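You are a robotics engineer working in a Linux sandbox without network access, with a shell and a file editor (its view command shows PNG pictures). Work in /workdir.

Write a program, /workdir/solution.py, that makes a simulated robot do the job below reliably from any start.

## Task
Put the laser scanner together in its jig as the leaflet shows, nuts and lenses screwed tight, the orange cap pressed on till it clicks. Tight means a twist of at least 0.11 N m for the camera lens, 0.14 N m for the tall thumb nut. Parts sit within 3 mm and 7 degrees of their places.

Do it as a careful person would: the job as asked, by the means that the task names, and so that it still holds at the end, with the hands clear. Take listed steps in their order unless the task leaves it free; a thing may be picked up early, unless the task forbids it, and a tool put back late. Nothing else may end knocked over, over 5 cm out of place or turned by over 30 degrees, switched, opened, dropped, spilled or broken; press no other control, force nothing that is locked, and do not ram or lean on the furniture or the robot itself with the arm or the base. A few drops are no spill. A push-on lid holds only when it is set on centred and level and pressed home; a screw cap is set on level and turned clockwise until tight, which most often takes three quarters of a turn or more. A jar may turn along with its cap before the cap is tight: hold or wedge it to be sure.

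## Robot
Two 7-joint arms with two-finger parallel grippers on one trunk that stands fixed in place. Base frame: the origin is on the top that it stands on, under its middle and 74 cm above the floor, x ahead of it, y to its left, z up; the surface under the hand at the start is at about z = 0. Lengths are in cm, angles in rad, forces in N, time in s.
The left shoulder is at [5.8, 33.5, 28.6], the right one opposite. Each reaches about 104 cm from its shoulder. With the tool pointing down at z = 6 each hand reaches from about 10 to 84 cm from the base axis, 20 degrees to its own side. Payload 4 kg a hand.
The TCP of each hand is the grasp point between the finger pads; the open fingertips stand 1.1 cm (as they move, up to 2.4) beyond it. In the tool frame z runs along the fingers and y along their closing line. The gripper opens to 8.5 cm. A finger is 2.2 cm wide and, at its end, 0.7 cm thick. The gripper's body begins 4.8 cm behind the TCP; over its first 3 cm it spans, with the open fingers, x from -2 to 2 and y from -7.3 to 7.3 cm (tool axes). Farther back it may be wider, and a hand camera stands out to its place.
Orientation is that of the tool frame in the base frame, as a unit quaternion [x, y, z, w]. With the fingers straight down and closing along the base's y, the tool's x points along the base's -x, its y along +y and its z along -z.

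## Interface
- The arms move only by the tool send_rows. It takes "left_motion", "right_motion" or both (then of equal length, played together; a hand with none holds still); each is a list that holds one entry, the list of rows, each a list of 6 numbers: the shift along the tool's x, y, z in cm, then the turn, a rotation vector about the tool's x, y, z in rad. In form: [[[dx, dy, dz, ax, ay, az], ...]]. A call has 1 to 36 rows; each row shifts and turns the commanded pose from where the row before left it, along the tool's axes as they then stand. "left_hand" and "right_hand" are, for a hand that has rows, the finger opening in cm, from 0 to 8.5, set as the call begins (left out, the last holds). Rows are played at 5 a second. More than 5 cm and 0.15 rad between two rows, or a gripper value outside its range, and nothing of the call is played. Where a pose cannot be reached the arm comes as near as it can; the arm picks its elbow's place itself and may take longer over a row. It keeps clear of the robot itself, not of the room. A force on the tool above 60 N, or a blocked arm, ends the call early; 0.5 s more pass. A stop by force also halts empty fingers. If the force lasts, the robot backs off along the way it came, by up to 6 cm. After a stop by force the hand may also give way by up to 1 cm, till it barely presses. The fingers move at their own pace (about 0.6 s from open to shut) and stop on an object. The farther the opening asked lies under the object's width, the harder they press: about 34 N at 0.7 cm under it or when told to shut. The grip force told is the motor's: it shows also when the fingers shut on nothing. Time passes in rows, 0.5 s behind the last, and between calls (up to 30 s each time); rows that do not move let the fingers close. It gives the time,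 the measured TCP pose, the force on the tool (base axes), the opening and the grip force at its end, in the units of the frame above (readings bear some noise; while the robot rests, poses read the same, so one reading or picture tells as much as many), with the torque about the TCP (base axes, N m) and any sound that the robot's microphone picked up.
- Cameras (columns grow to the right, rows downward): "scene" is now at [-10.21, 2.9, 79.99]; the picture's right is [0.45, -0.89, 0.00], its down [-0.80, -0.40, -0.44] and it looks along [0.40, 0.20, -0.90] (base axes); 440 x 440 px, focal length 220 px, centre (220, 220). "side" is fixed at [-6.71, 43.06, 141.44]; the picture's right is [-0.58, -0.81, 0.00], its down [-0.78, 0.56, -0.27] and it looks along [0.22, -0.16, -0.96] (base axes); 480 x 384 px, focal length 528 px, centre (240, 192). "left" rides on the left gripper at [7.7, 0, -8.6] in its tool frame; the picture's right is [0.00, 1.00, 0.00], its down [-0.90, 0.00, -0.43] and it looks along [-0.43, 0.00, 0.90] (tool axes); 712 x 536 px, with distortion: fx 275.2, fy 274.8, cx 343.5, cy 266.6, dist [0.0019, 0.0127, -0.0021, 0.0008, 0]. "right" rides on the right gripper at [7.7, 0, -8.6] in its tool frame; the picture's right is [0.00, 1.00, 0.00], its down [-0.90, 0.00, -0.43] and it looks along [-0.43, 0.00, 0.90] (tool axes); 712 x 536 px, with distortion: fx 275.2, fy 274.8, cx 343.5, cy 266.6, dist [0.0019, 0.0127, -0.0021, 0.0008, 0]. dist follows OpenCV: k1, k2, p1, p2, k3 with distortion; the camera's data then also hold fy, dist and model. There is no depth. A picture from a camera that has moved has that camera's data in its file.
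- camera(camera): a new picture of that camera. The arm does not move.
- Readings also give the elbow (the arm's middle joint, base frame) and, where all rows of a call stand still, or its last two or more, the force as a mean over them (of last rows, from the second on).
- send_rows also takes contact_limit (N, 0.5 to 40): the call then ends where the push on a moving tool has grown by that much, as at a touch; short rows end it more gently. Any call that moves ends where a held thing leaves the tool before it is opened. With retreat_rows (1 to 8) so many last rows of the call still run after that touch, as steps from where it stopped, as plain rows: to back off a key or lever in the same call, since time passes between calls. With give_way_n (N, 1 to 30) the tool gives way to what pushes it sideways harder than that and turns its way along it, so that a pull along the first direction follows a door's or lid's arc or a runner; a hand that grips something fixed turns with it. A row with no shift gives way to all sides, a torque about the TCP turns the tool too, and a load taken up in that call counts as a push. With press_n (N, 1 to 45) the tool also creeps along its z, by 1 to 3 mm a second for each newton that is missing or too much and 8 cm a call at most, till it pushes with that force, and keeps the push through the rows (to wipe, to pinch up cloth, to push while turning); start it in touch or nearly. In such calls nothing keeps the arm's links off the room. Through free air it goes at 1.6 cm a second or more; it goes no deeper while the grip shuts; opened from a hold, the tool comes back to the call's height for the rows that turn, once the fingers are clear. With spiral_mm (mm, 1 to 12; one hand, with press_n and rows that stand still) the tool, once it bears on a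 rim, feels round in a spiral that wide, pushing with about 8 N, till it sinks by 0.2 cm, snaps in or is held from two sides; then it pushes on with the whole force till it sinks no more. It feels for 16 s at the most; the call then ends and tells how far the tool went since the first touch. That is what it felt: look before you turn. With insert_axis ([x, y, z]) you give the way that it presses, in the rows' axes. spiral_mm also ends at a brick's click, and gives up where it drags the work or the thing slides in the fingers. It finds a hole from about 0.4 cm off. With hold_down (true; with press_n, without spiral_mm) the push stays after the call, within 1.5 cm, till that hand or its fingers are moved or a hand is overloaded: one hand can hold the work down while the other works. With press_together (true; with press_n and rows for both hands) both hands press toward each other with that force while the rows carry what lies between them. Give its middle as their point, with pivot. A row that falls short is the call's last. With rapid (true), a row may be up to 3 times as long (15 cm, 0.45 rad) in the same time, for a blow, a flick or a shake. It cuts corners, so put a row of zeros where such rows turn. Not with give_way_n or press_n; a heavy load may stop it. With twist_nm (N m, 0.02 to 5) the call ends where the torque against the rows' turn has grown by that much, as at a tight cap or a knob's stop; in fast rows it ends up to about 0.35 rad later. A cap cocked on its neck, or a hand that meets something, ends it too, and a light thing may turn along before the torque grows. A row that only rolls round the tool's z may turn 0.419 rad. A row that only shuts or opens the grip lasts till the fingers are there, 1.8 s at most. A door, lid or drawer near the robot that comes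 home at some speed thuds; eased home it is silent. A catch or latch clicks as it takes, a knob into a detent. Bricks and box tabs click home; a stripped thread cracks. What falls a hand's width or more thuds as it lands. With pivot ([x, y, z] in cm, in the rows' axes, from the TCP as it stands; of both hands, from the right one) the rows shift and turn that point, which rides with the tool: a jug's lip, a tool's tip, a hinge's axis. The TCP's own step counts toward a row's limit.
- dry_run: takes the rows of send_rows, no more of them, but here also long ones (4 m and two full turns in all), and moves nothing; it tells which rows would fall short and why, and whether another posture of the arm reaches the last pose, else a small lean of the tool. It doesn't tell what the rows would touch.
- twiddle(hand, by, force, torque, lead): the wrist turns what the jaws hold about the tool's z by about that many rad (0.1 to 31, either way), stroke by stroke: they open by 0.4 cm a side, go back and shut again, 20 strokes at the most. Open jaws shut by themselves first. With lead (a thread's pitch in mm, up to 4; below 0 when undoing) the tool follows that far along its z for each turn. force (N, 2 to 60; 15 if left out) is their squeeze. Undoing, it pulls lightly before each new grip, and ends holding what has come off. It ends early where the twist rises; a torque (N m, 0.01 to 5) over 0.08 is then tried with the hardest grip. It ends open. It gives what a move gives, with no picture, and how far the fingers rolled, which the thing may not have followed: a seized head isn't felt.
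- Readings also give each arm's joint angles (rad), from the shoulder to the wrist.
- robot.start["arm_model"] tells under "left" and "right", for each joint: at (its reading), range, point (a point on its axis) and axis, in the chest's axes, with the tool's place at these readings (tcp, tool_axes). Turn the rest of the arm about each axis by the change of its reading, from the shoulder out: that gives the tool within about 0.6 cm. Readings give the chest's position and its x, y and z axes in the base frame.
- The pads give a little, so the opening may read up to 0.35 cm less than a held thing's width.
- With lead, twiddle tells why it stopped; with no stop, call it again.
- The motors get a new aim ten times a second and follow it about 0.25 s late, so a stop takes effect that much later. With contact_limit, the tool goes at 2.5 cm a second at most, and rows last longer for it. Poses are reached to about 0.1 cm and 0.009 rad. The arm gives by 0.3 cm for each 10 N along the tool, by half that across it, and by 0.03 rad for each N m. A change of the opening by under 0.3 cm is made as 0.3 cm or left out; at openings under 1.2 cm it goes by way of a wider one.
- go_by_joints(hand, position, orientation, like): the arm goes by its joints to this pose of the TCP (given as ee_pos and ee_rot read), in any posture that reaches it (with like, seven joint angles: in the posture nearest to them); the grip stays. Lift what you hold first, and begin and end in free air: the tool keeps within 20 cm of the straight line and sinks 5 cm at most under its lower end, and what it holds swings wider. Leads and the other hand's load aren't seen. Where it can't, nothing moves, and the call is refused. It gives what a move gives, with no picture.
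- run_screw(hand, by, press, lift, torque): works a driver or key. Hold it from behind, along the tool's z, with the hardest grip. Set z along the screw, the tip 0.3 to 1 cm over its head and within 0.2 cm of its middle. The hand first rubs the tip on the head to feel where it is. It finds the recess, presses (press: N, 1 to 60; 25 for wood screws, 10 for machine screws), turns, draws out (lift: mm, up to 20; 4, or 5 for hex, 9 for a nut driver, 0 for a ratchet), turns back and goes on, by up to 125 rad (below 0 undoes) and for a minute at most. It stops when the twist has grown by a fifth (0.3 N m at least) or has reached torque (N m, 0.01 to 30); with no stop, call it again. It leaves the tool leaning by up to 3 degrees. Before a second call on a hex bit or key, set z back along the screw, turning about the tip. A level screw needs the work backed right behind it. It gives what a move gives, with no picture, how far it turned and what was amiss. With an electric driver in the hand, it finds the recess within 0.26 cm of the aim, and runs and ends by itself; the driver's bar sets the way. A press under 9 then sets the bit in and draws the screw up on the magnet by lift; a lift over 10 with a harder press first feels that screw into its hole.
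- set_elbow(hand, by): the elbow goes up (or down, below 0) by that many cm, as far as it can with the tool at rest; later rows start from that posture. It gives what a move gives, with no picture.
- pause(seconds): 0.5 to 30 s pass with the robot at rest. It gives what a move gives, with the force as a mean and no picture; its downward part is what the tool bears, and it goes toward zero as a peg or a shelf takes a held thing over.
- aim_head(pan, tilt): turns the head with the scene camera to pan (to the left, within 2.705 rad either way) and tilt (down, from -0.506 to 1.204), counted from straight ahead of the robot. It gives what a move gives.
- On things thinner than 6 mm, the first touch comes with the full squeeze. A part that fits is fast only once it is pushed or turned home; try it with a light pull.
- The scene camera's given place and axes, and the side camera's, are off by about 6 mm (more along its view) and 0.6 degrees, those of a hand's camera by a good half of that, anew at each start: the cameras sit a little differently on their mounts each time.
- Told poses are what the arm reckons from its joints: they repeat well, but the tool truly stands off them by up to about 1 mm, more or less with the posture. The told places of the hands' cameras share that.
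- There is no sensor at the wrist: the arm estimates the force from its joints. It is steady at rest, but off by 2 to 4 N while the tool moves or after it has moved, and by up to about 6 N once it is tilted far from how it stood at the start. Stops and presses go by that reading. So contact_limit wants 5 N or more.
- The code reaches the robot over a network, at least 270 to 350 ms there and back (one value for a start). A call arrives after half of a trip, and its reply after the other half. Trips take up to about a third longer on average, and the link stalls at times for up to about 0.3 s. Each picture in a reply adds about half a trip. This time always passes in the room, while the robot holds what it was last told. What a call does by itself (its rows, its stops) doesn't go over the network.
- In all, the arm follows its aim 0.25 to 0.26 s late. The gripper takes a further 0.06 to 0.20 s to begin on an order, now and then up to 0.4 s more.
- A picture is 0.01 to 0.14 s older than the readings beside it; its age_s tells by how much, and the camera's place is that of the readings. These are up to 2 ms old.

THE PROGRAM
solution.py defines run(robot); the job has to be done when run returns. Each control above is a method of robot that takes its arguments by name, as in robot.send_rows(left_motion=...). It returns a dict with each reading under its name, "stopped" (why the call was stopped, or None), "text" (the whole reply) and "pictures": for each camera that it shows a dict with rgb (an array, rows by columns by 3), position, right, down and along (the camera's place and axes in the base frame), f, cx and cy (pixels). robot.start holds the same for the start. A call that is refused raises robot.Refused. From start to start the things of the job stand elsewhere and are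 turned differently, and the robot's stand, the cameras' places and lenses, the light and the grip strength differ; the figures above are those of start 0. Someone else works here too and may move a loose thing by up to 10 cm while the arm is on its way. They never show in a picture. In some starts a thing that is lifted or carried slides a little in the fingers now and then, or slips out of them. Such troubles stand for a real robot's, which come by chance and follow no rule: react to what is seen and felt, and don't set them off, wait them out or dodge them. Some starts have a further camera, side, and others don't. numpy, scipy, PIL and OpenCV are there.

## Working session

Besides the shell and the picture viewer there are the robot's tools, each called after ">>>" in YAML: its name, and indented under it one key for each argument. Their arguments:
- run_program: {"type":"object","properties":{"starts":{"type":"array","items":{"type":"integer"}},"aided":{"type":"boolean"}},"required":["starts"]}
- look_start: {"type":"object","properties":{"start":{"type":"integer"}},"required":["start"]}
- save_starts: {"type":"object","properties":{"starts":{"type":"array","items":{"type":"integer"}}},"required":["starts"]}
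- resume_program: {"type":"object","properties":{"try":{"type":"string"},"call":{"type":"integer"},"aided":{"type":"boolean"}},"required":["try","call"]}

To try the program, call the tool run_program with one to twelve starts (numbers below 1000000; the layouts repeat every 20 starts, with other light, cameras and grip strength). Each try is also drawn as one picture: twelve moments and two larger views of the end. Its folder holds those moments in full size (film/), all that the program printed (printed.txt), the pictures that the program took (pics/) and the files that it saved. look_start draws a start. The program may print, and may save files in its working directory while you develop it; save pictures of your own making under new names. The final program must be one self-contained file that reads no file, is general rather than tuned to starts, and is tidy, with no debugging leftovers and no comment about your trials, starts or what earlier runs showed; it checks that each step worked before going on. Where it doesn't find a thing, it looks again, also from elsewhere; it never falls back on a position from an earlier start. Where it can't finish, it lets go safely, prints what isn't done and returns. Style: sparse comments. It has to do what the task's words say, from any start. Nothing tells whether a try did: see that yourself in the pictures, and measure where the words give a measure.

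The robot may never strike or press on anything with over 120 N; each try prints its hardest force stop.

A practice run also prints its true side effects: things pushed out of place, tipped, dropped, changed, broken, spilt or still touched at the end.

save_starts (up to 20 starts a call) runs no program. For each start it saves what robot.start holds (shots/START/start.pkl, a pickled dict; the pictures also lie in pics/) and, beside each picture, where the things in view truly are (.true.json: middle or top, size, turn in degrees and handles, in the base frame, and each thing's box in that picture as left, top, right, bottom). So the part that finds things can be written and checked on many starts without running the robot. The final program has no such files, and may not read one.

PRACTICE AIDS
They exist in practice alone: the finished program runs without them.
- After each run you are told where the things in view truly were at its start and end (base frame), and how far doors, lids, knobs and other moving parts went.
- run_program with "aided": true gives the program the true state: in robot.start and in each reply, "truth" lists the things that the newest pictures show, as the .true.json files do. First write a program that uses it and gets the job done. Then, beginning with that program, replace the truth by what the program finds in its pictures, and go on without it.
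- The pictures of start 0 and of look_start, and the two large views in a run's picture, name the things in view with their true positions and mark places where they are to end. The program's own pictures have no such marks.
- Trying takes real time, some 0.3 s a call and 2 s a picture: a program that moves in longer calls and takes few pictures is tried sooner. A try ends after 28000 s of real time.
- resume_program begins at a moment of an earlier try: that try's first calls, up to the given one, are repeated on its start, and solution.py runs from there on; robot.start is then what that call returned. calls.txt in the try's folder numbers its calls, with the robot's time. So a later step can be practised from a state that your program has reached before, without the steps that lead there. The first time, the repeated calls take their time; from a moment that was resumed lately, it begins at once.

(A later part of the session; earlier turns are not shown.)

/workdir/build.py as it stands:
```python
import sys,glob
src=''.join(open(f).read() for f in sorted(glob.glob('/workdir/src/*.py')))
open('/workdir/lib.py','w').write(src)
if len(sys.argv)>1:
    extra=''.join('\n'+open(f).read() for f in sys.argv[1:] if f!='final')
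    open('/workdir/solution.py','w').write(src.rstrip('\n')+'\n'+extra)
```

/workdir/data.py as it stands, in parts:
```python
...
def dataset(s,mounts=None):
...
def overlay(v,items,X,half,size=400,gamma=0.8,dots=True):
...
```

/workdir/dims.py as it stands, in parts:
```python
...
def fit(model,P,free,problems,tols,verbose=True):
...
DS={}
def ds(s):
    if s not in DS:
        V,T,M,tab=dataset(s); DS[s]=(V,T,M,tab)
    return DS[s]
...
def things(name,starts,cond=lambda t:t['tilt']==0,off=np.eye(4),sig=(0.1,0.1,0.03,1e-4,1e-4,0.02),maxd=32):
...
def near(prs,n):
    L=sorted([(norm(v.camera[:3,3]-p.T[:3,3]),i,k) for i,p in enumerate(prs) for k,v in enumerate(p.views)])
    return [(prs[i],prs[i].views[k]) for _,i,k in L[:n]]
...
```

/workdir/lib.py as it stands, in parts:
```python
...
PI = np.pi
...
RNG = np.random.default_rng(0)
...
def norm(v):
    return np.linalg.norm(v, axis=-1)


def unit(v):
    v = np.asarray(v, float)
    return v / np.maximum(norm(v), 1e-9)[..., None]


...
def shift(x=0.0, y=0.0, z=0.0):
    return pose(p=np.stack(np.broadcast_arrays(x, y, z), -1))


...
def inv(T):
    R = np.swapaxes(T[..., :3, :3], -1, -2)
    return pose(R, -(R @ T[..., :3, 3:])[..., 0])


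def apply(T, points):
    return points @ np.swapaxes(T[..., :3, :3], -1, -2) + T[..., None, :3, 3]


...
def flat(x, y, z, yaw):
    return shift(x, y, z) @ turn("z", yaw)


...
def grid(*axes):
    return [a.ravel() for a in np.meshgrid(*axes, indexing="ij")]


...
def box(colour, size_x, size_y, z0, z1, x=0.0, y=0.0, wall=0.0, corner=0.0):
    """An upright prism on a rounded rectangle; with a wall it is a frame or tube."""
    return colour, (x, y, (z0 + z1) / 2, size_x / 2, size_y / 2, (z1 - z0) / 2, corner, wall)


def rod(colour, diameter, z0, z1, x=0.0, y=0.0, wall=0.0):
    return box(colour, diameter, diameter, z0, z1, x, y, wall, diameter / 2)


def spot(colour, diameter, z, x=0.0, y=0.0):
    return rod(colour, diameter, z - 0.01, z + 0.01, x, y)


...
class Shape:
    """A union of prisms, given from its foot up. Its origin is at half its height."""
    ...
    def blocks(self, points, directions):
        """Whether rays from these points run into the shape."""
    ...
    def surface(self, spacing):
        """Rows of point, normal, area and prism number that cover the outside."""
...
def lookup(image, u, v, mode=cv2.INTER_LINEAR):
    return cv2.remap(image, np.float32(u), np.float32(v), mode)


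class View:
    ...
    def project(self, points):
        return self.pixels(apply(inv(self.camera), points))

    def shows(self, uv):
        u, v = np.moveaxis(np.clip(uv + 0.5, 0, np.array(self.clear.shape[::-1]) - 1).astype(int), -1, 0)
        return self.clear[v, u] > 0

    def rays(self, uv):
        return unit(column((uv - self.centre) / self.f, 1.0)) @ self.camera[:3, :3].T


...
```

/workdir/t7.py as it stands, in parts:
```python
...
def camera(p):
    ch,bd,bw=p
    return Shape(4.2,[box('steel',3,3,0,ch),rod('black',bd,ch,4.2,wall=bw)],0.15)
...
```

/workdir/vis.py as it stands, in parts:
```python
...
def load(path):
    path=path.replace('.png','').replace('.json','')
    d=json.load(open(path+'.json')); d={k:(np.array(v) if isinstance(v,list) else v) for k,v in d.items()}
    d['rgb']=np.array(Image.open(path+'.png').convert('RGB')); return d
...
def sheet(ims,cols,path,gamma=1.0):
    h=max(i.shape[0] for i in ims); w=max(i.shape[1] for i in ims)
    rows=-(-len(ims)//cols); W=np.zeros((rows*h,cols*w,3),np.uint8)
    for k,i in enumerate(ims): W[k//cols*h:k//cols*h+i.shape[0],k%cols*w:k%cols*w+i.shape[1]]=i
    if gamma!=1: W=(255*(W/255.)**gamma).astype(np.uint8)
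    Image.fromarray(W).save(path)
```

View /workdir/v/a.png

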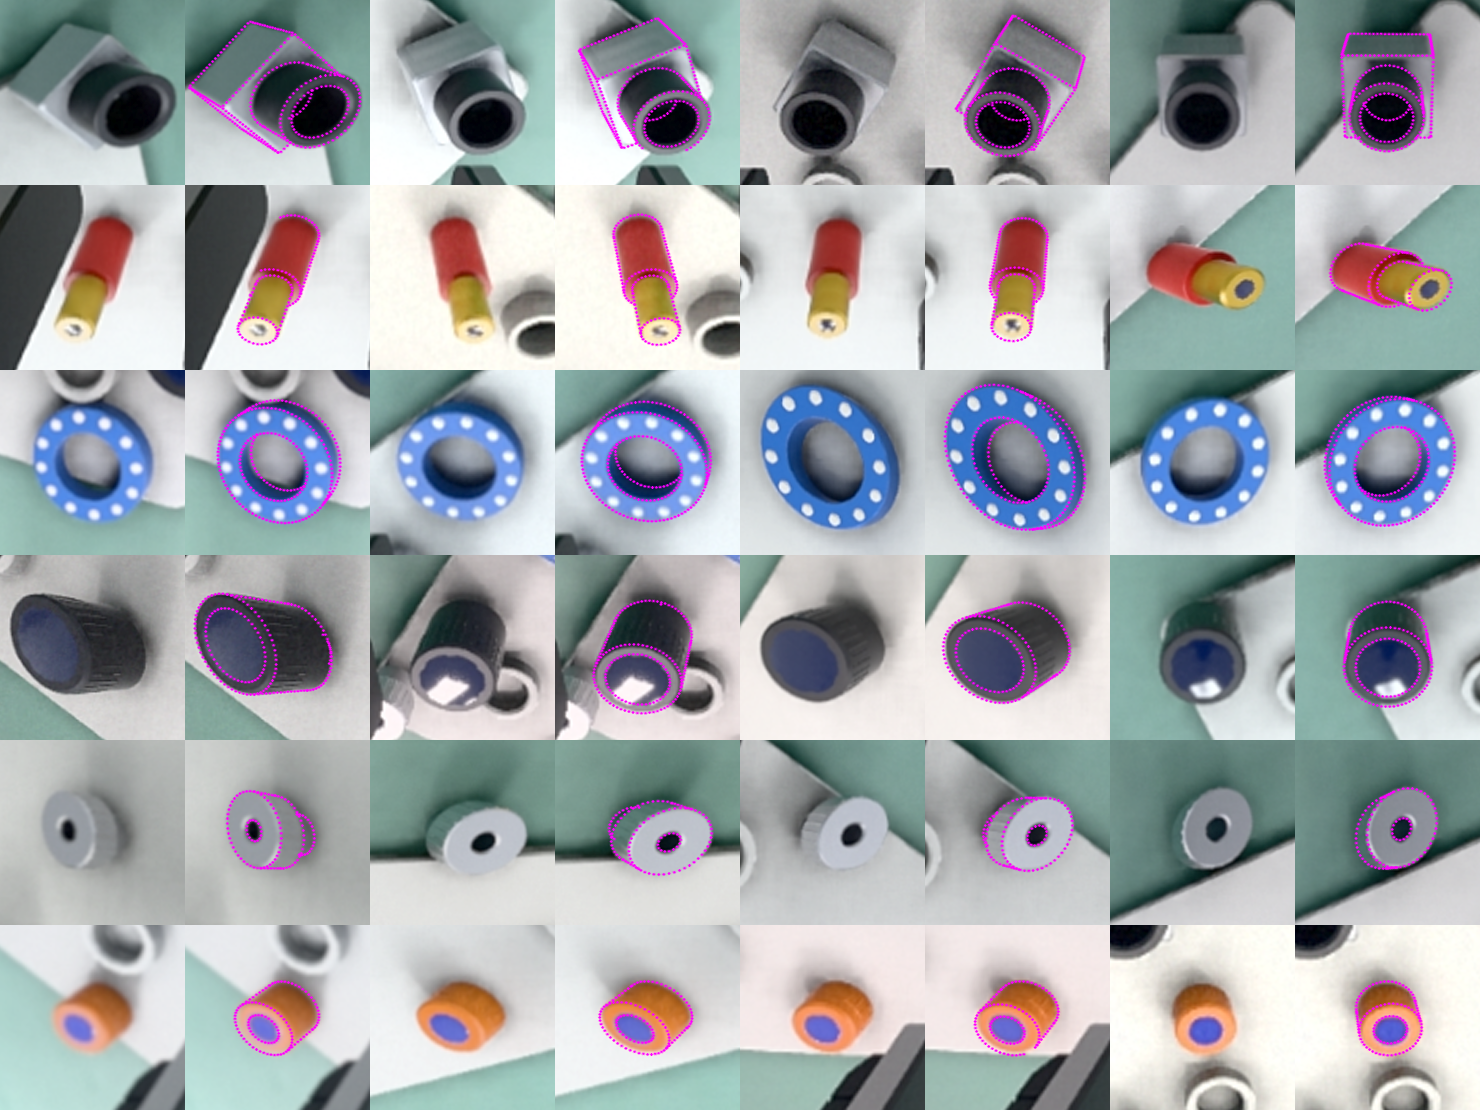

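```bash
cd /workdir
cat > t8.py <<'EOF'
from dims import *
def mosaic(V,T,z,hx,hy,res):
    U,W=np.meshgrid(np.arange(-hx,hx,res),np.arange(hy,-hy,-res)); X=apply(T,np.stack([U,W,0*U+z],-1))
    best=np.full(U.shape,-9.); im=np.zeros(U.shape+(3,),np.uint8)
    for v in V:
        uv=v.project(X); d=v.camera[:3,3]-X; q=np.where(v.shows(uv),unit(d)[...,2]-0.002*norm(d),-9)
        m=q>best; best[m]=q[m]; im[m]=lookup(v.rgb,uv[...,0],uv[...,1],cv2.INTER_CUBIC)[m]
    for x in np.arange(-14,hx,2):
        for y in np.arange(-14,hy,2): cv2.circle(im,(int(round((x+hx)/res)),int(round((hy-y)/res))),2 if x==0 or y==0 else 1,(255,0,0),-1)
    return im
if __name__=='__main__':
  ims=[]
  for s in (0,3,12):
    V,T,M,_=ds(s); t=T['optics board'][0]; print(t)
    ims.append(mosaic(V,flat(*t['centre'][:2],0,np.radians(t['yaw'])),2.0,15,15,0.0625))
  for s in (1,5,18):
    V,T,M,_=ds(s); print(T.get('casing board')); t=T['card'][0]; print(t)
    ims.append(mosaic(V,flat(*t['centre'][:2],0,np.radians(t['yaw']))@shift(-5.5,10),1.6,15,15,0.0625))
  vis.sheet(ims,3,'v/a.png')
EOF
time python t8.py
```

```text
{'name': 'optics parts board', 'centre': [36.4, -2.0, 1.0], 'size': [24.0, 26.0, 2.0], 'yaw': -90.0, 'tilt': 0, 'foot_top_z': [0.0, 2.0]}
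{'name': 'optics parts board', 'centre': [36.4, -22.0, 1.0], 'size': [24.0, 26.0, 2.0], 'yaw': -90.0, 'tilt': 0, 'foot_top_z': [0.0, 2.0]}
{'name': 'optics parts board', 'centre': [31.4, -2.0, 1.0], 'size': [24.0, 26.0, 2.0], 'yaw': -90.0, 'tilt': 0, 'foot_top_z': [0.0, 2.0]}
[{'name': 'casing parts board', 'centre': [26.4, 54.0, 0.8], 'size': [24.0, 26.0, 1.6], 'yaw': -90.0, 'tilt': 0, 'foot_top_z': [0.0, 1.6]}]
{'name': 'circuit card', 'centre': [16.4, 48.5, 2.1], 'size': [7.6, 0.3, 2.5], 'yaw': -90.0, 'tilt': 0, 'foot_top_z': [0.8, 3.3]}
[{'name': 'casing parts board', 'centre': [31.4, 49.0, 0.8], 'size': [24.0, 26.0, 1.6], 'yaw': -90.0, 'tilt': 0, 'foot_top_z': [0.0, 1.6]}]
{'name': 'circuit card', 'centre': [21.4, 43.5, 2.1], 'size': [7.6, 0.3, 2.5], 'yaw': -90.0, 'tilt': 0, 'foot_top_z': [0.8, 3.3]}
[{'name': 'casing parts board', 'centre': [34.9, 39.1, 0.8], 'size': [24.0, 26.0, 1.6], 'yaw': -83.0, 'tilt': 0, 'foot_top_z': [0.0, 1.6]}]
{'name': 'circuit card', 'centre': [25.8, 32.4, 2.1], 'size': [7.6, 0.3, 2.5], 'yaw': -83.0, 'tilt': 0, 'foot_top_z': [0.8, 3.3]}
real	0m9.082s
user	0m8.749s
sys	0m0.536s
```

View /workdir/v/a.png

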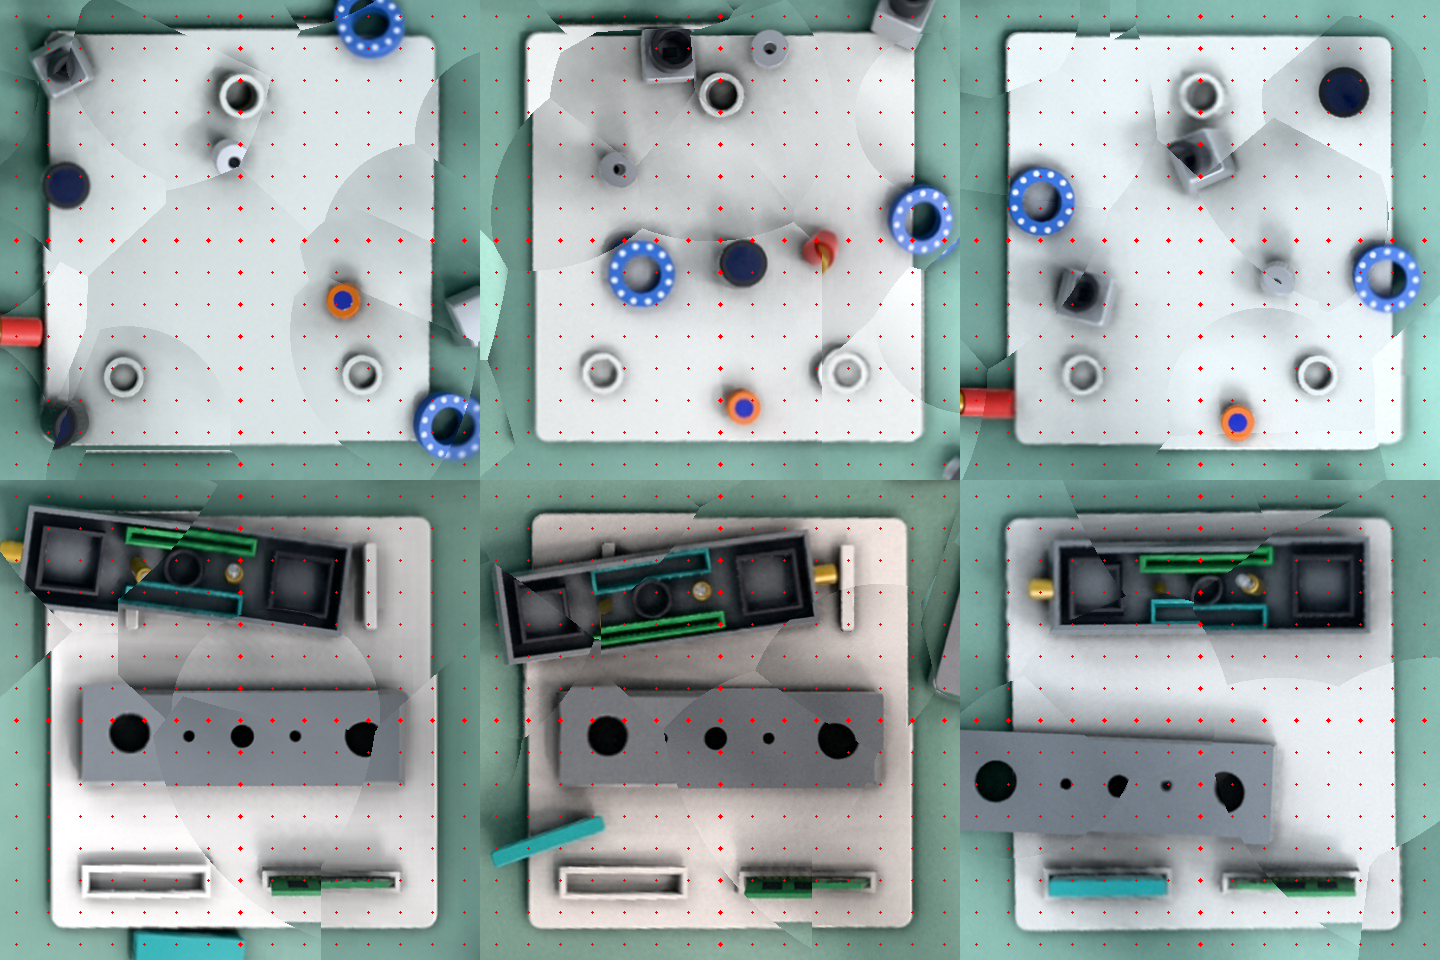

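```bash
cd /workdir && cat > t9.py <<'EOF'
from dims import *
def optics(p):
    ay,ad,ah,bx,by,bd,bh,w=p
    return Shape(2.0,[box('white',24,26,0,0.8,corner=0.6),rod('white',ad,0.8,ah,0,ay,w),*[rod('white',bd,0.8,bh,a*bx,by,w) for a in(1,-1)]],0.3)
def casing(p):
    bx,by,bl,bw,bh,cx,cl,cw,ch,w,r0,r1,ry,rl,rw=p
    return Shape(1.6,[box('white',24,26,0,0.8,corner=0.6),box('white',bl,bw,0.8,bh,bx,by,w),box('white',cl,cw,0.8,ch,cx,by,w),*[box('white',rw,rl,0.8,1.6,x,ry) for x in(r0,r1)]],0.3)
if __name__=='__main__':
  for name,f,P in(('optics board',optics,[9,2.8,2.0,7.5,-8.5,2.5,1.8,0.4]),('casing board',casing,[-6,-10,8,1.9,1.6,5.5,8.6,1.2,1.6,0.35,-7,8,8.3,5.4,0.8])):
    prs=things(name,range(0,20),maxd=36); print(name,len(prs),sum(len(p.views) for p in prs))
    fit(f,P,[],prs,[0.1])
    P=fit(f,P,list(range(len(P))),prs,[0.2,0.15,0.1,0.07,0.06,0.05,0.04])
  ims=[]
  for name,cond in(('battery',lambda t:t['tilt']>5),('battery',lambda t:t['tilt']==0),('card',lambda t:True)):
    prs=things(name,range(20),cond); print([(p.s,p.t['tilt']) for p in prs])
    L=near(prs,16)[::2]
    ims+=[overlay(v,[],p.T[:3,3],4.6,245) for p,v in L[:6]]
    if len(ims)==6: ims+=[overlay(v,[],p.T[:3,3],4.6,245) for p,v in near(prs,24)[1::4]]
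  vis.sheet(ims,6,'v/a.png')
EOF
time python t9.py
```

```text
optics board 20 230
rms 0.967 support 0.592 P [9.0, 2.8, 2.0, 7.5, -8.5, 2.5, 1.8, 0.4]
rms 0.442 support 0.646 P [8.995, 2.761, 2.0, 7.507, -8.521, 2.55, 1.457, 0.4]
casing board 20 160
rms 0.898 support 0.54 P [-6.0, -10.0, 8.0, 1.9, 1.6, 5.5, 8.6, 1.2, 1.6, 0.35, -7.0, 8.0, 8.3, 5.4, 0.8]
rms 0.464 support 0.563 P [-6.013, -10.005, 8.0, 2.0, 1.579, 5.507, 8.61, 1.298, 1.573, 0.393, -6.982, 8.008, 8.417, 5.414, 0.792]
[(1, 90), (2, 90), (6, 90), (7, 12), (10, 90), (12, 90), (16, 90)]
[(0, 0), (3, 0), (4, 0), (5, 0), (8, 0), (9, 0), (11, 0), (13, 0), (14, 0), (15, 0), (17, 0), (18, 0), (19, 0)]
[(0, 0), (1, 0), (2, 0), (3, 0), (4, 0), (5, 0), (6, 0), (7, 0), (8, 0), (9, 0), (10, 0), (11, 0), (12, 0), (13, 0), (14, 0), (15, 0), (16, 0), (17, 0), (18, 0), (19, 0)]
real	0m29.106s
user	0m28.289s
sys	0m0.864s
```

View /workdir/v/a.png

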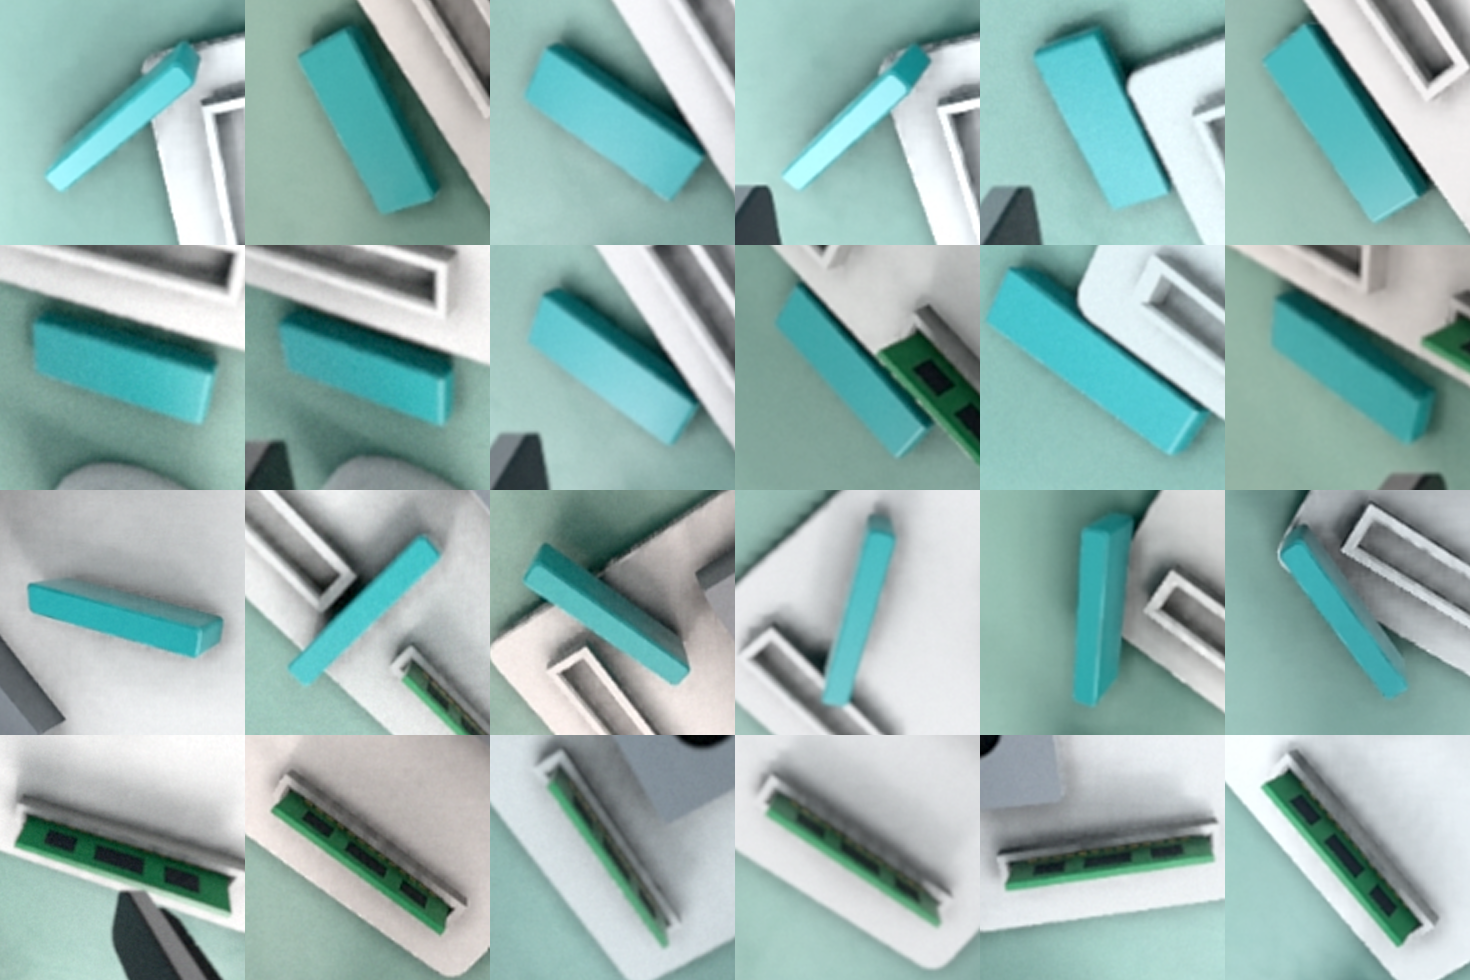

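```bash
cd /workdir
cat > src/d_parts.py <<'EOF'


# ---------------------------------------------------------------- the things

BOTH = (1, -1)
PLATE = 1.38
CAMERA_X, STUD_X, CARD_Y, BATTERY_Y = 7.2, 3.1, 1.84, -1.88

SHAPES = {
    "jig": Shape(2.4, [
        box("grey", 25, 11, 0, PLATE, corner=0.6), box("yellow", 0.73, 4.6, PLATE, 2.37, 10.49),
        *[box("yellow", 0.73, 1.4, PLATE, 2.37, -10.49, 1.6 * b) for b in BOTH],
        *[box("yellow", 3, 0.75, PLATE, 2.37, 7.5 * a, 3.375 * b) for a in BOTH for b in BOTH]], 0.3),
    "optics board": Shape(2.0, [
        box("white", 24, 26, 0, 0.8, corner=0.6), rod("white", 2.76, 0.8, 2.0, 0, 9, 0.4),
        *[rod("white", 2.55, 0.8, 1.46, 7.5 * a, -8.5, 0.4) for a in BOTH]], 0.35),
    "casing board": Shape(1.6, [
        box("white", 24, 26, 0, 0.8, corner=0.6), box("white", 8, 2, 0.8, 1.6, -6, -10, 0.4),
        box("white", 8.6, 1.3, 0.8, 1.6, 5.5, -10, 0.4), *[box("white", 0.8, 5.4, 0.8, 1.6, x, 8.4) for x in (-7, 8)]], 0.35),
    "shell": Shape(5.0, [
        box("case", 20, 5.8, 0, 1.33, wall=0.3), box("shade", 19.8, 5.6, 0.03, 0.3), box("brass", 1.4, 1.1, 0.3, 1.0, -10.7),
        rod("shade", 2.4, 0.3, 1.3, wall=0.26), box("green", 8.35, 1.03, 0.3, 1.18, 0, CARD_Y, 0.28),
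        box("teal", 7.58, 1.6, 0.3, 1.11, 0, BATTERY_Y, 0.27),
        *[box("shade", 3.72, 3.72, 0.3, 1.25, CAMERA_X * a, 0, 0.3) for a in BOTH],
        *[rod("brass", 1.0, 0.3, 2.88, STUD_X * a) for a in BOTH], *[rod("steel", 0.6, 2.88, 5.0, STUD_X * a) for a in BOTH]]),
    "cover": Shape(2.2, [
        box("case", 20, 5.8, 0, 2.2), spot("black", 1.25, 2.2),
        *[spot("black", size, 2.2, x * a) for size, x in ((2.36, CAMERA_X), (0.6, STUD_X)) for a in BOTH]]),
    "card": Shape(2.5, [box("card", 7.6, 0.3, 0, 2.5)], 0.2),
    "battery": Shape(2.5, [box("teal", 7, 1, 0, 2.5)], 0.2),
    "laser": Shape(4.2, [rod("red", 1.8, 0, 2.55), rod("brass", 1.22, 2.55, 4.2)], 0.17),
    "camera": Shape(4.2, [box("steel", 3, 3, 0, 2.55), rod("black", 2.3, 2.55, 4.2, wall=0.33)], 0.17),
    "nut": Shape(2.3, [rod("steel", 1.3, 0, 1.17), rod("steel", 2.2, 1.17, 2.3), spot("black", 0.6, 0), spot("black", 0.6, 2.3)], 0.15),
    "ring": Shape(0.9, [rod("blue", 4.2, 0, 0.9, wall=0.86),
                        *[spot("white", 0.4, 0.9, 1.68 * np.cos(a), 1.68 * np.sin(a)) for a in np.arange(0)]], 0.17),
    "cap": Shape(1.4, [rod("orange", 2.1, 0, 1.4), spot("violet", 1.12, 1.4)], 0.15),
    "lens": Shape(3.3, [rod("steel", 1.5, 0, 0.82), rod("black", 2.8, 0.82, 3.3), spot("navy", 2.05, 3.3)], 0.17),
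}
EOF
python build.py && cat > t10.py <<'EOF'
from dims import *
import dims
def matcolour(rgb):
    c=np.float32(rgb[8:330:4,12:-12:4]).reshape(-1,3)+1
    m=(c[:,1]>1.1*c[:,0])&(c[:,1]>c[:,2])&(c[:,1]<1.9*c[:,0])&(c[:,1]>60)&(c.max(1)<250)
    return np.median(c[m],0),m.mean()
rows={}; mats=[]
for s in range(20):
    V,T,M,_=dataset(s); dims.DS.clear(); dims.DS[s]=(V,T,M,_)
    items=[]
    for name,S in SHAPES.items():
        prs=things(name,[s],off=shift(0.7) if name=='shell' else np.eye(4),maxd=45)
        if prs: fit(lambda p:S,[],[],prs,[0.15,0.08,0.05],False)
        items+=[(name,S,p.T) for p in prs]
    allc=np.array([t['centre'] for k,L in T.items() for t in L if t['tilt']>0 or k=='leaflet']+[[0,0,99]])
    for vi,v in enumerate(V):
        mc,fr=matcolour(v.rgb); mats.append([s,v.side=='left',*mc,fr])
        for name,S,X in items:
            if norm(v.camera[:3,3]-X[:3,3])>42: continue
            R=S.surface(0.25 if S.radius<5 else 0.5 if 'board' not in name else 1.2)
            P=apply(X,R[:,:3]); d=unit(v.camera[:3,3]-P); w=R[:,6]*np.sum(R[:,3:6]@X[:3,:3].T*d,1); uv=v.project(P)
            ok=np.flatnonzero((w>0.15*R[:,6])&v.shows(uv))
            for _,S2,X2 in items:
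                if norm(X2[:3,3]-X[:3,3])<S.radius+S2.radius+3 and len(ok): ok=ok[~S2.blocks(apply(inv(X2),P[ok]),d[ok]@X2[:3,:3])]
            u=np.int32(uv[ok]+0.5); c=v.rgb[u[:,1],u[:,0]]
            for k in set(R[ok,7].astype(int)):
                m=R[ok,7]==k; rows.setdefault((name,S.colours[k]),[]).append(np.c_[c[m],np.tile(mc,(m.sum(),1)),w[ok][m],np.full(m.sum(),s)].astype(np.float32))
        c=v.rgb[8:330:9,12:-12:9].reshape(-1,3)
        uv=np.transpose(grid(np.arange(8,330,9),np.arange(12,700,9)))[:,::-1]; r=v.rays(uv); g=v.camera[:3,3]+r*(-v.camera[2,3]/r[:,2:])
        ok=(r[:,2]<-0.3)&(g[:,0]>8)&(g[:,0]<_[0]-24 if 0 else g[:,0]<dims.DS[s][3][0]-24)&(g[:,1]>dims.DS[s][3][1]+4)&(g[:,1]<dims.DS[s][3][2]-4)&v.shows(uv)
        for k,L in T.items():
            for t in L:
                q=apply(inv(flat(*t['centre'],np.radians(t['yaw']))),g); ok&=(np.abs(q[:,:2])>np.array(t['size'][:2])/2+(1.5 if 'board' in k or k=='jig' else 5)).any(1)
        rows.setdefault(('table','mat'),[]).append(np.c_[c[ok],np.tile(mc,(ok.sum(),1)),np.ones(ok.sum()),np.full(ok.sum(),s)].astype(np.float32))
rows={k:np.concatenate(v) for k,v in rows.items()}
rows={k:v[RNG.permutation(len(v))[:40000]] for k,v in rows.items()}
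pickle.dump((rows,np.array(mats)),open('cache/colours.pkl','wb'))
mats=np.array(mats)
for s in range(0,20,3):
  for h in(0,1):
    m=mats[(mats[:,0]==s)&(mats[:,1]==h)]; print(s,h,np.median(m[:,2:5],0),m[:,3].min(),m[:,3].max(),np.std(np.log(m[:,[2,4]]/m[:,3:4]),0).round(3),m[:,5].min().round(2))
EOF
time python t10.py
```

```text
0 0 [115. 158. 149.] 145.0 175.0 [0.01 0.01] 0.37
0 1 [125. 168. 158.] 137.0 186.0 [0.01 0.01] 0.48
3 0 [134. 179. 168.] 141.0 242.0 [0.02 0.01] 0.31
3 1 [129. 174. 161.] 166.0 207.0 [0.01 0.  ] 0.45
6 0 [121. 162. 148.] 129.0 224.0 [0.02 0.01] 0.37
6 1 [131. 167. 151.] 140.0 181.0 [0.01 0.  ] 0.33
9 0 [127. 174. 162.] 154.0 208.0 [0.01 0.  ] 0.4
9 1 [132. 177. 166.] 161.0 182.0 [0.01 0.01] 0.42
12 0 [125. 173. 164.] 163.0 234.0 [0.01 0.01] 0.3
12 1 [120. 174. 167.] 152.0 203.0 [0.01 0.  ] 0.39
15 0 [116. 153. 142.] 136.0 197.0 [0.01 0.  ] 0.41
15 1 [123. 169. 161.] 125.0 185.0 [0.01 0.  ] 0.36
18 0 [116. 161. 154.] 139.0 213.0 [0.01 0.  ] 0.45
18 1 [132. 176. 167.] 157.0 195.0 [0.01 0.  ] 0.35
real	1m16.844s
user	1m16.325s
sys	0m0.422s
```

```bash
cd /workdir && cat > t11.py <<'EOF'
from data import *
rows,mats=pickle.load(open('cache/colours.pkl','rb'))
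def feat(c,mc):
    c=c/mc*[125,170,160]; l=np.log(c+15)
    return np.c_[l[:,0]-l[:,1],l[:,2]-l[:,1],l.mean(1)]
tiles=[]
for k,r in rows.items():
    f=feat(r[:,:3],r[:,3:6]); w=r[:,6]
    q=np.percentile(f,[10,50,90],axis=0,weights=w,method='inverted_cdf')
    print(f'{k[0]:13s}{k[1]:7s}',len(r),q.T.round(2).tolist())
    t=[]
    for a,b,ra,rb in((0,1,(-1.2,1.4),(-1.4,1.2)),(0,2,(-1.2,1.4),(2.8,5.8))):
        H=np.histogram2d(f[:,b],f[:,a],(60,60),(rb,ra),weights=w)[0][::-1]; H=(H/H.max())**0.35*255
        im=cv2.resize(np.uint8(H),(120,120),interpolation=0); im=np.dstack([im]*3); im[:,55,0]=120; im[0]=80; im[:,0]=80
        if b==1: im[55,:,0]=120
        t.append(im)
    t=np.hstack(t).copy(); cv2.putText(t,k[0][:7]+' '+k[1],(3,12),0,0.4,(0,255,255)); tiles.append(t)
vis.sheet(tiles,6,'v/a.png')
EOF
python t11.py
```

```text
jig          grey    40000 [[-0.07, -0.04, -0.02], [0.01, 0.06, 0.07], [4.98, 5.18, 5.46]]
jig          yellow  40000 [[0.08, 0.14, 0.17], [-1.53, -0.88, -0.48], [4.56, 5.08, 5.27]]
optics board white   40000 [[-0.05, -0.02, -0.01], [0.0, 0.01, 0.02], [5.17, 5.46, 5.6]]
camera       steel   40000 [[-0.13, -0.05, -0.02], [0.01, 0.04, 0.07], [4.47, 4.99, 5.29]]
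camera       black   40000 [[-0.17, -0.05, -0.0], [0.04, 0.09, 0.22], [2.92, 3.96, 4.61]]
lens         black   40000 [[-0.2, -0.05, -0.01], [0.01, 0.06, 0.16], [3.74, 4.2, 4.87]]
lens         navy    24102 [[-0.22, -0.12, -0.03], [0.1, 0.35, 0.54], [4.04, 4.3, 5.03]]
table        mat     40000 [[-0.3, -0.28, -0.24], [-0.07, -0.05, -0.04], [5.02, 5.13, 5.24]]
card         card    40000 [[-0.98, -0.59, -0.21], [-0.42, -0.28, -0.06], [3.48, 4.03, 4.92]]
nut          steel   40000 [[-0.09, -0.04, -0.01], [0.01, 0.04, 0.06], [4.75, 5.17, 5.56]]
lens         steel   1840 [[-0.11, -0.05, -0.01], [0.01, 0.04, 0.09], [3.71, 3.99, 4.43]]
casing board white   40000 [[-0.08, -0.03, -0.01], [-0.0, 0.01, 0.03], [4.49, 5.33, 5.52]]
shell        case    17569 [[-0.23, -0.08, -0.04], [0.02, 0.05, 0.13], [3.65, 4.8, 5.03]]
cover        case    40000 [[-0.1, -0.08, -0.04], [0.04, 0.06, 0.07], [4.65, 4.95, 5.16]]
shell        shade   28244 [[-0.37, -0.12, -0.05], [0.03, 0.09, 0.18], [3.12, 4.02, 4.61]]
shell        green   4809 [[-1.4, -0.94, -0.53], [-0.61, -0.44, -0.27], [3.49, 4.45, 4.82]]
shell        teal    4426 [[-1.36, -0.86, -0.35], [0.02, 0.04, 0.07], [3.56, 4.33, 4.87]]
shell        brass   3977 [[-0.15, 0.06, 0.16], [-1.33, -0.74, -0.23], [3.77, 4.17, 5.06]]
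shell        steel   2091 [[-0.09, -0.04, 0.01], [-0.08, 0.04, 0.06], [4.9, 5.22, 5.43]]
cover        black   13710 [[-0.24, -0.11, -0.0], [-0.05, 0.05, 0.13], [2.78, 3.05, 3.95]]
battery      teal    40000 [[-1.25, -0.91, -0.4], [0.01, 0.03, 0.04], [4.05, 4.7, 5.08]]
nut          black   3971 [[-0.14, -0.05, -0.01], [0.05, 0.11, 0.25], [3.23, 4.05, 4.75]]
cap          orange  15434 [[0.25, 0.5, 0.61], [-0.9, -0.42, -0.1], [4.28, 4.88, 5.2]]
cap          violet  4278 [[-0.23, -0.01, 0.26], [0.43, 0.8, 1.02], [4.55, 4.73, 5.05]]
laser        red     20971 [[0.37, 1.0, 1.29], [-0.17, -0.05, 0.0], [4.1, 4.42, 4.93]]
laser        brass   11902 [[0.04, 0.16, 0.35], [-1.12, -0.68, -0.16], [4.37, 4.7, 5.28]]
ring         blue    40000 [[-0.68, -0.36, -0.11], [0.18, 0.47, 0.61], [4.12, 4.91, 5.34]]
```

View /workdir/v/a.png

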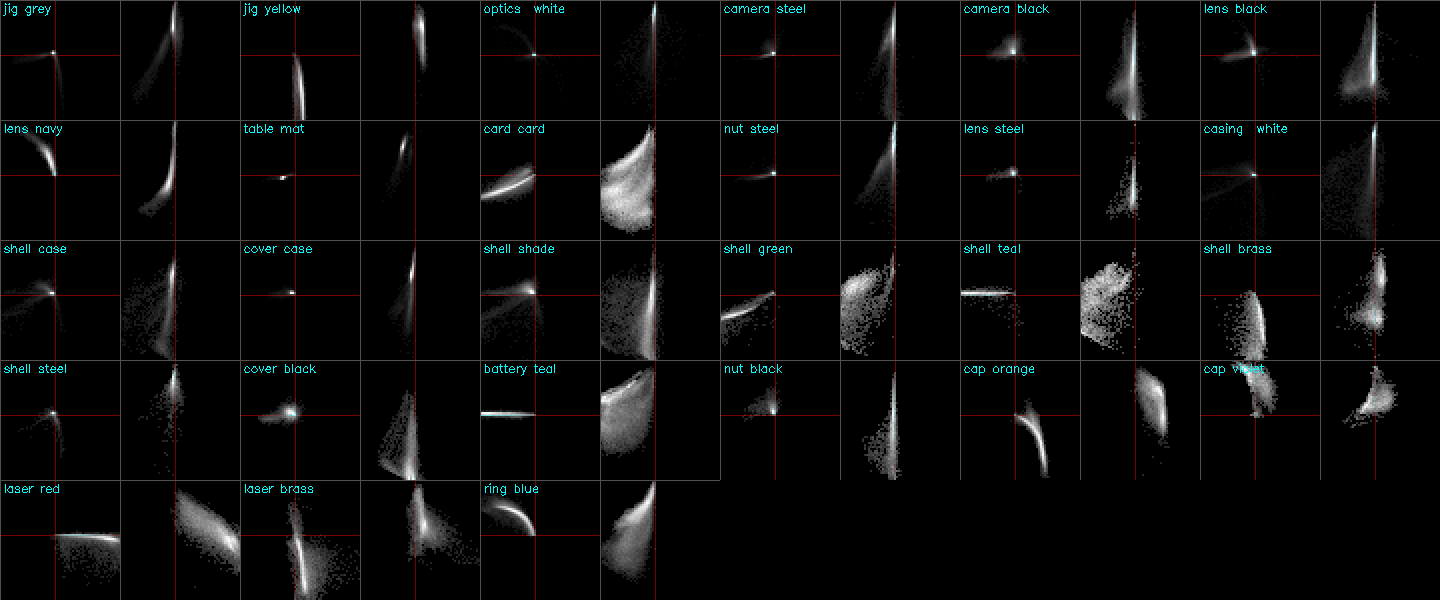

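```bash
cd /workdir && cat > t11.py <<'EOF'
from data import *
rows,mats=pickle.load(open('cache/colours.pkl','rb'))
def feat(c,mc):
    c=c/mc*[125,170,160]; t=c.sum(1)+45
    return np.c_[100*(c[:,0]-c[:,1])/t,100*(c[:,2]-c[:,1])/t,np.log(t)]
G={}
for (n,m),r in rows.items():
    if (n,m) in(('lens','steel'),): continue
    if n=='cover' and m=='black': m='hole'
    r=r[r[:,:3].max(1)<252]
    w=r[:,6]/r[:,6].sum(); G.setdefault(m,[]).append(np.c_[feat(r[:,:3],r[:,3:6]),w])
def tfit(f,w,nu=4):
    d=f.shape[1]; u=np.ones(len(f))
    for _ in range(30):
        mu=(w*u)@f/(w*u).sum(); D=f-mu; C=(D.T*w*u)@D/w.sum(); u=(nu+d)/(nu+np.sum(D@np.linalg.inv(C)*D,1))
    return mu,C
for m,L in G.items():
    A=np.concatenate(L); mu,C=tfit(A[:,:2],A[:,3]); b,B=tfit(A[:,2:3],A[:,3],8)
    e,V=np.linalg.eigh(C); ang=np.arctan2(V[1,1],V[0,1])%PI
    print(f'    "{m}": ({mu[0]:.1f}, {mu[1]:.1f}, {ang:.2f}, {e[1]**.5:.1f}, {e[0]**.5:.1f}, {b[0]:.2f}, {B[0,0]**.5:.2f}),')
EOF
python t11.py
```

```text
    "grey": (-1.5, 2.0, 2.81, 0.5, 0.5, 6.28, 0.17),
    "yellow": (6.1, -23.6, 1.76, 6.3, 0.6, 6.21, 0.21),
    "white": (-0.9, 0.4, 0.11, 0.5, 0.3, 6.43, 0.28),
    "steel": (-1.4, 1.4, 0.07, 0.9, 0.7, 6.21, 0.27),
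    "black": (-1.6, 3.1, 1.71, 2.0, 1.3, 5.17, 0.50),
    "navy": (-3.4, 12.3, 1.82, 5.5, 0.7, 5.48, 0.31),
    "mat": (-8.9, -2.0, 0.34, 0.6, 0.2, 6.24, 0.08),
    "card": (-19.9, -10.6, 0.53, 9.2, 1.4, 5.24, 0.50),
    "case": (-2.4, 1.9, 2.73, 0.9, 0.5, 5.93, 0.34),
    "shade": (-3.9, 3.4, 2.97, 2.6, 1.9, 5.07, 0.51),
    "green": (-29.9, -17.4, 0.54, 8.8, 1.1, 5.50, 0.44),
    "teal": (-23.4, 1.4, 3.13, 6.4, 0.6, 5.65, 0.42),
    "brass": (4.8, -18.2, 1.72, 7.9, 4.3, 5.74, 0.43),
    "hole": (-3.4, 1.9, 0.14, 2.4, 1.9, 4.25, 0.38),
    "orange": (19.3, -11.4, 2.39, 7.4, 1.3, 5.98, 0.30),
    "violet": (-0.0, 29.5, 2.00, 8.5, 2.3, 5.93, 0.14),
    "red": (35.2, -1.1, 3.09, 11.0, 0.8, 5.68, 0.23),
    "blue": (-9.4, 18.2, 2.13, 6.4, 1.0, 5.99, 0.36),
```

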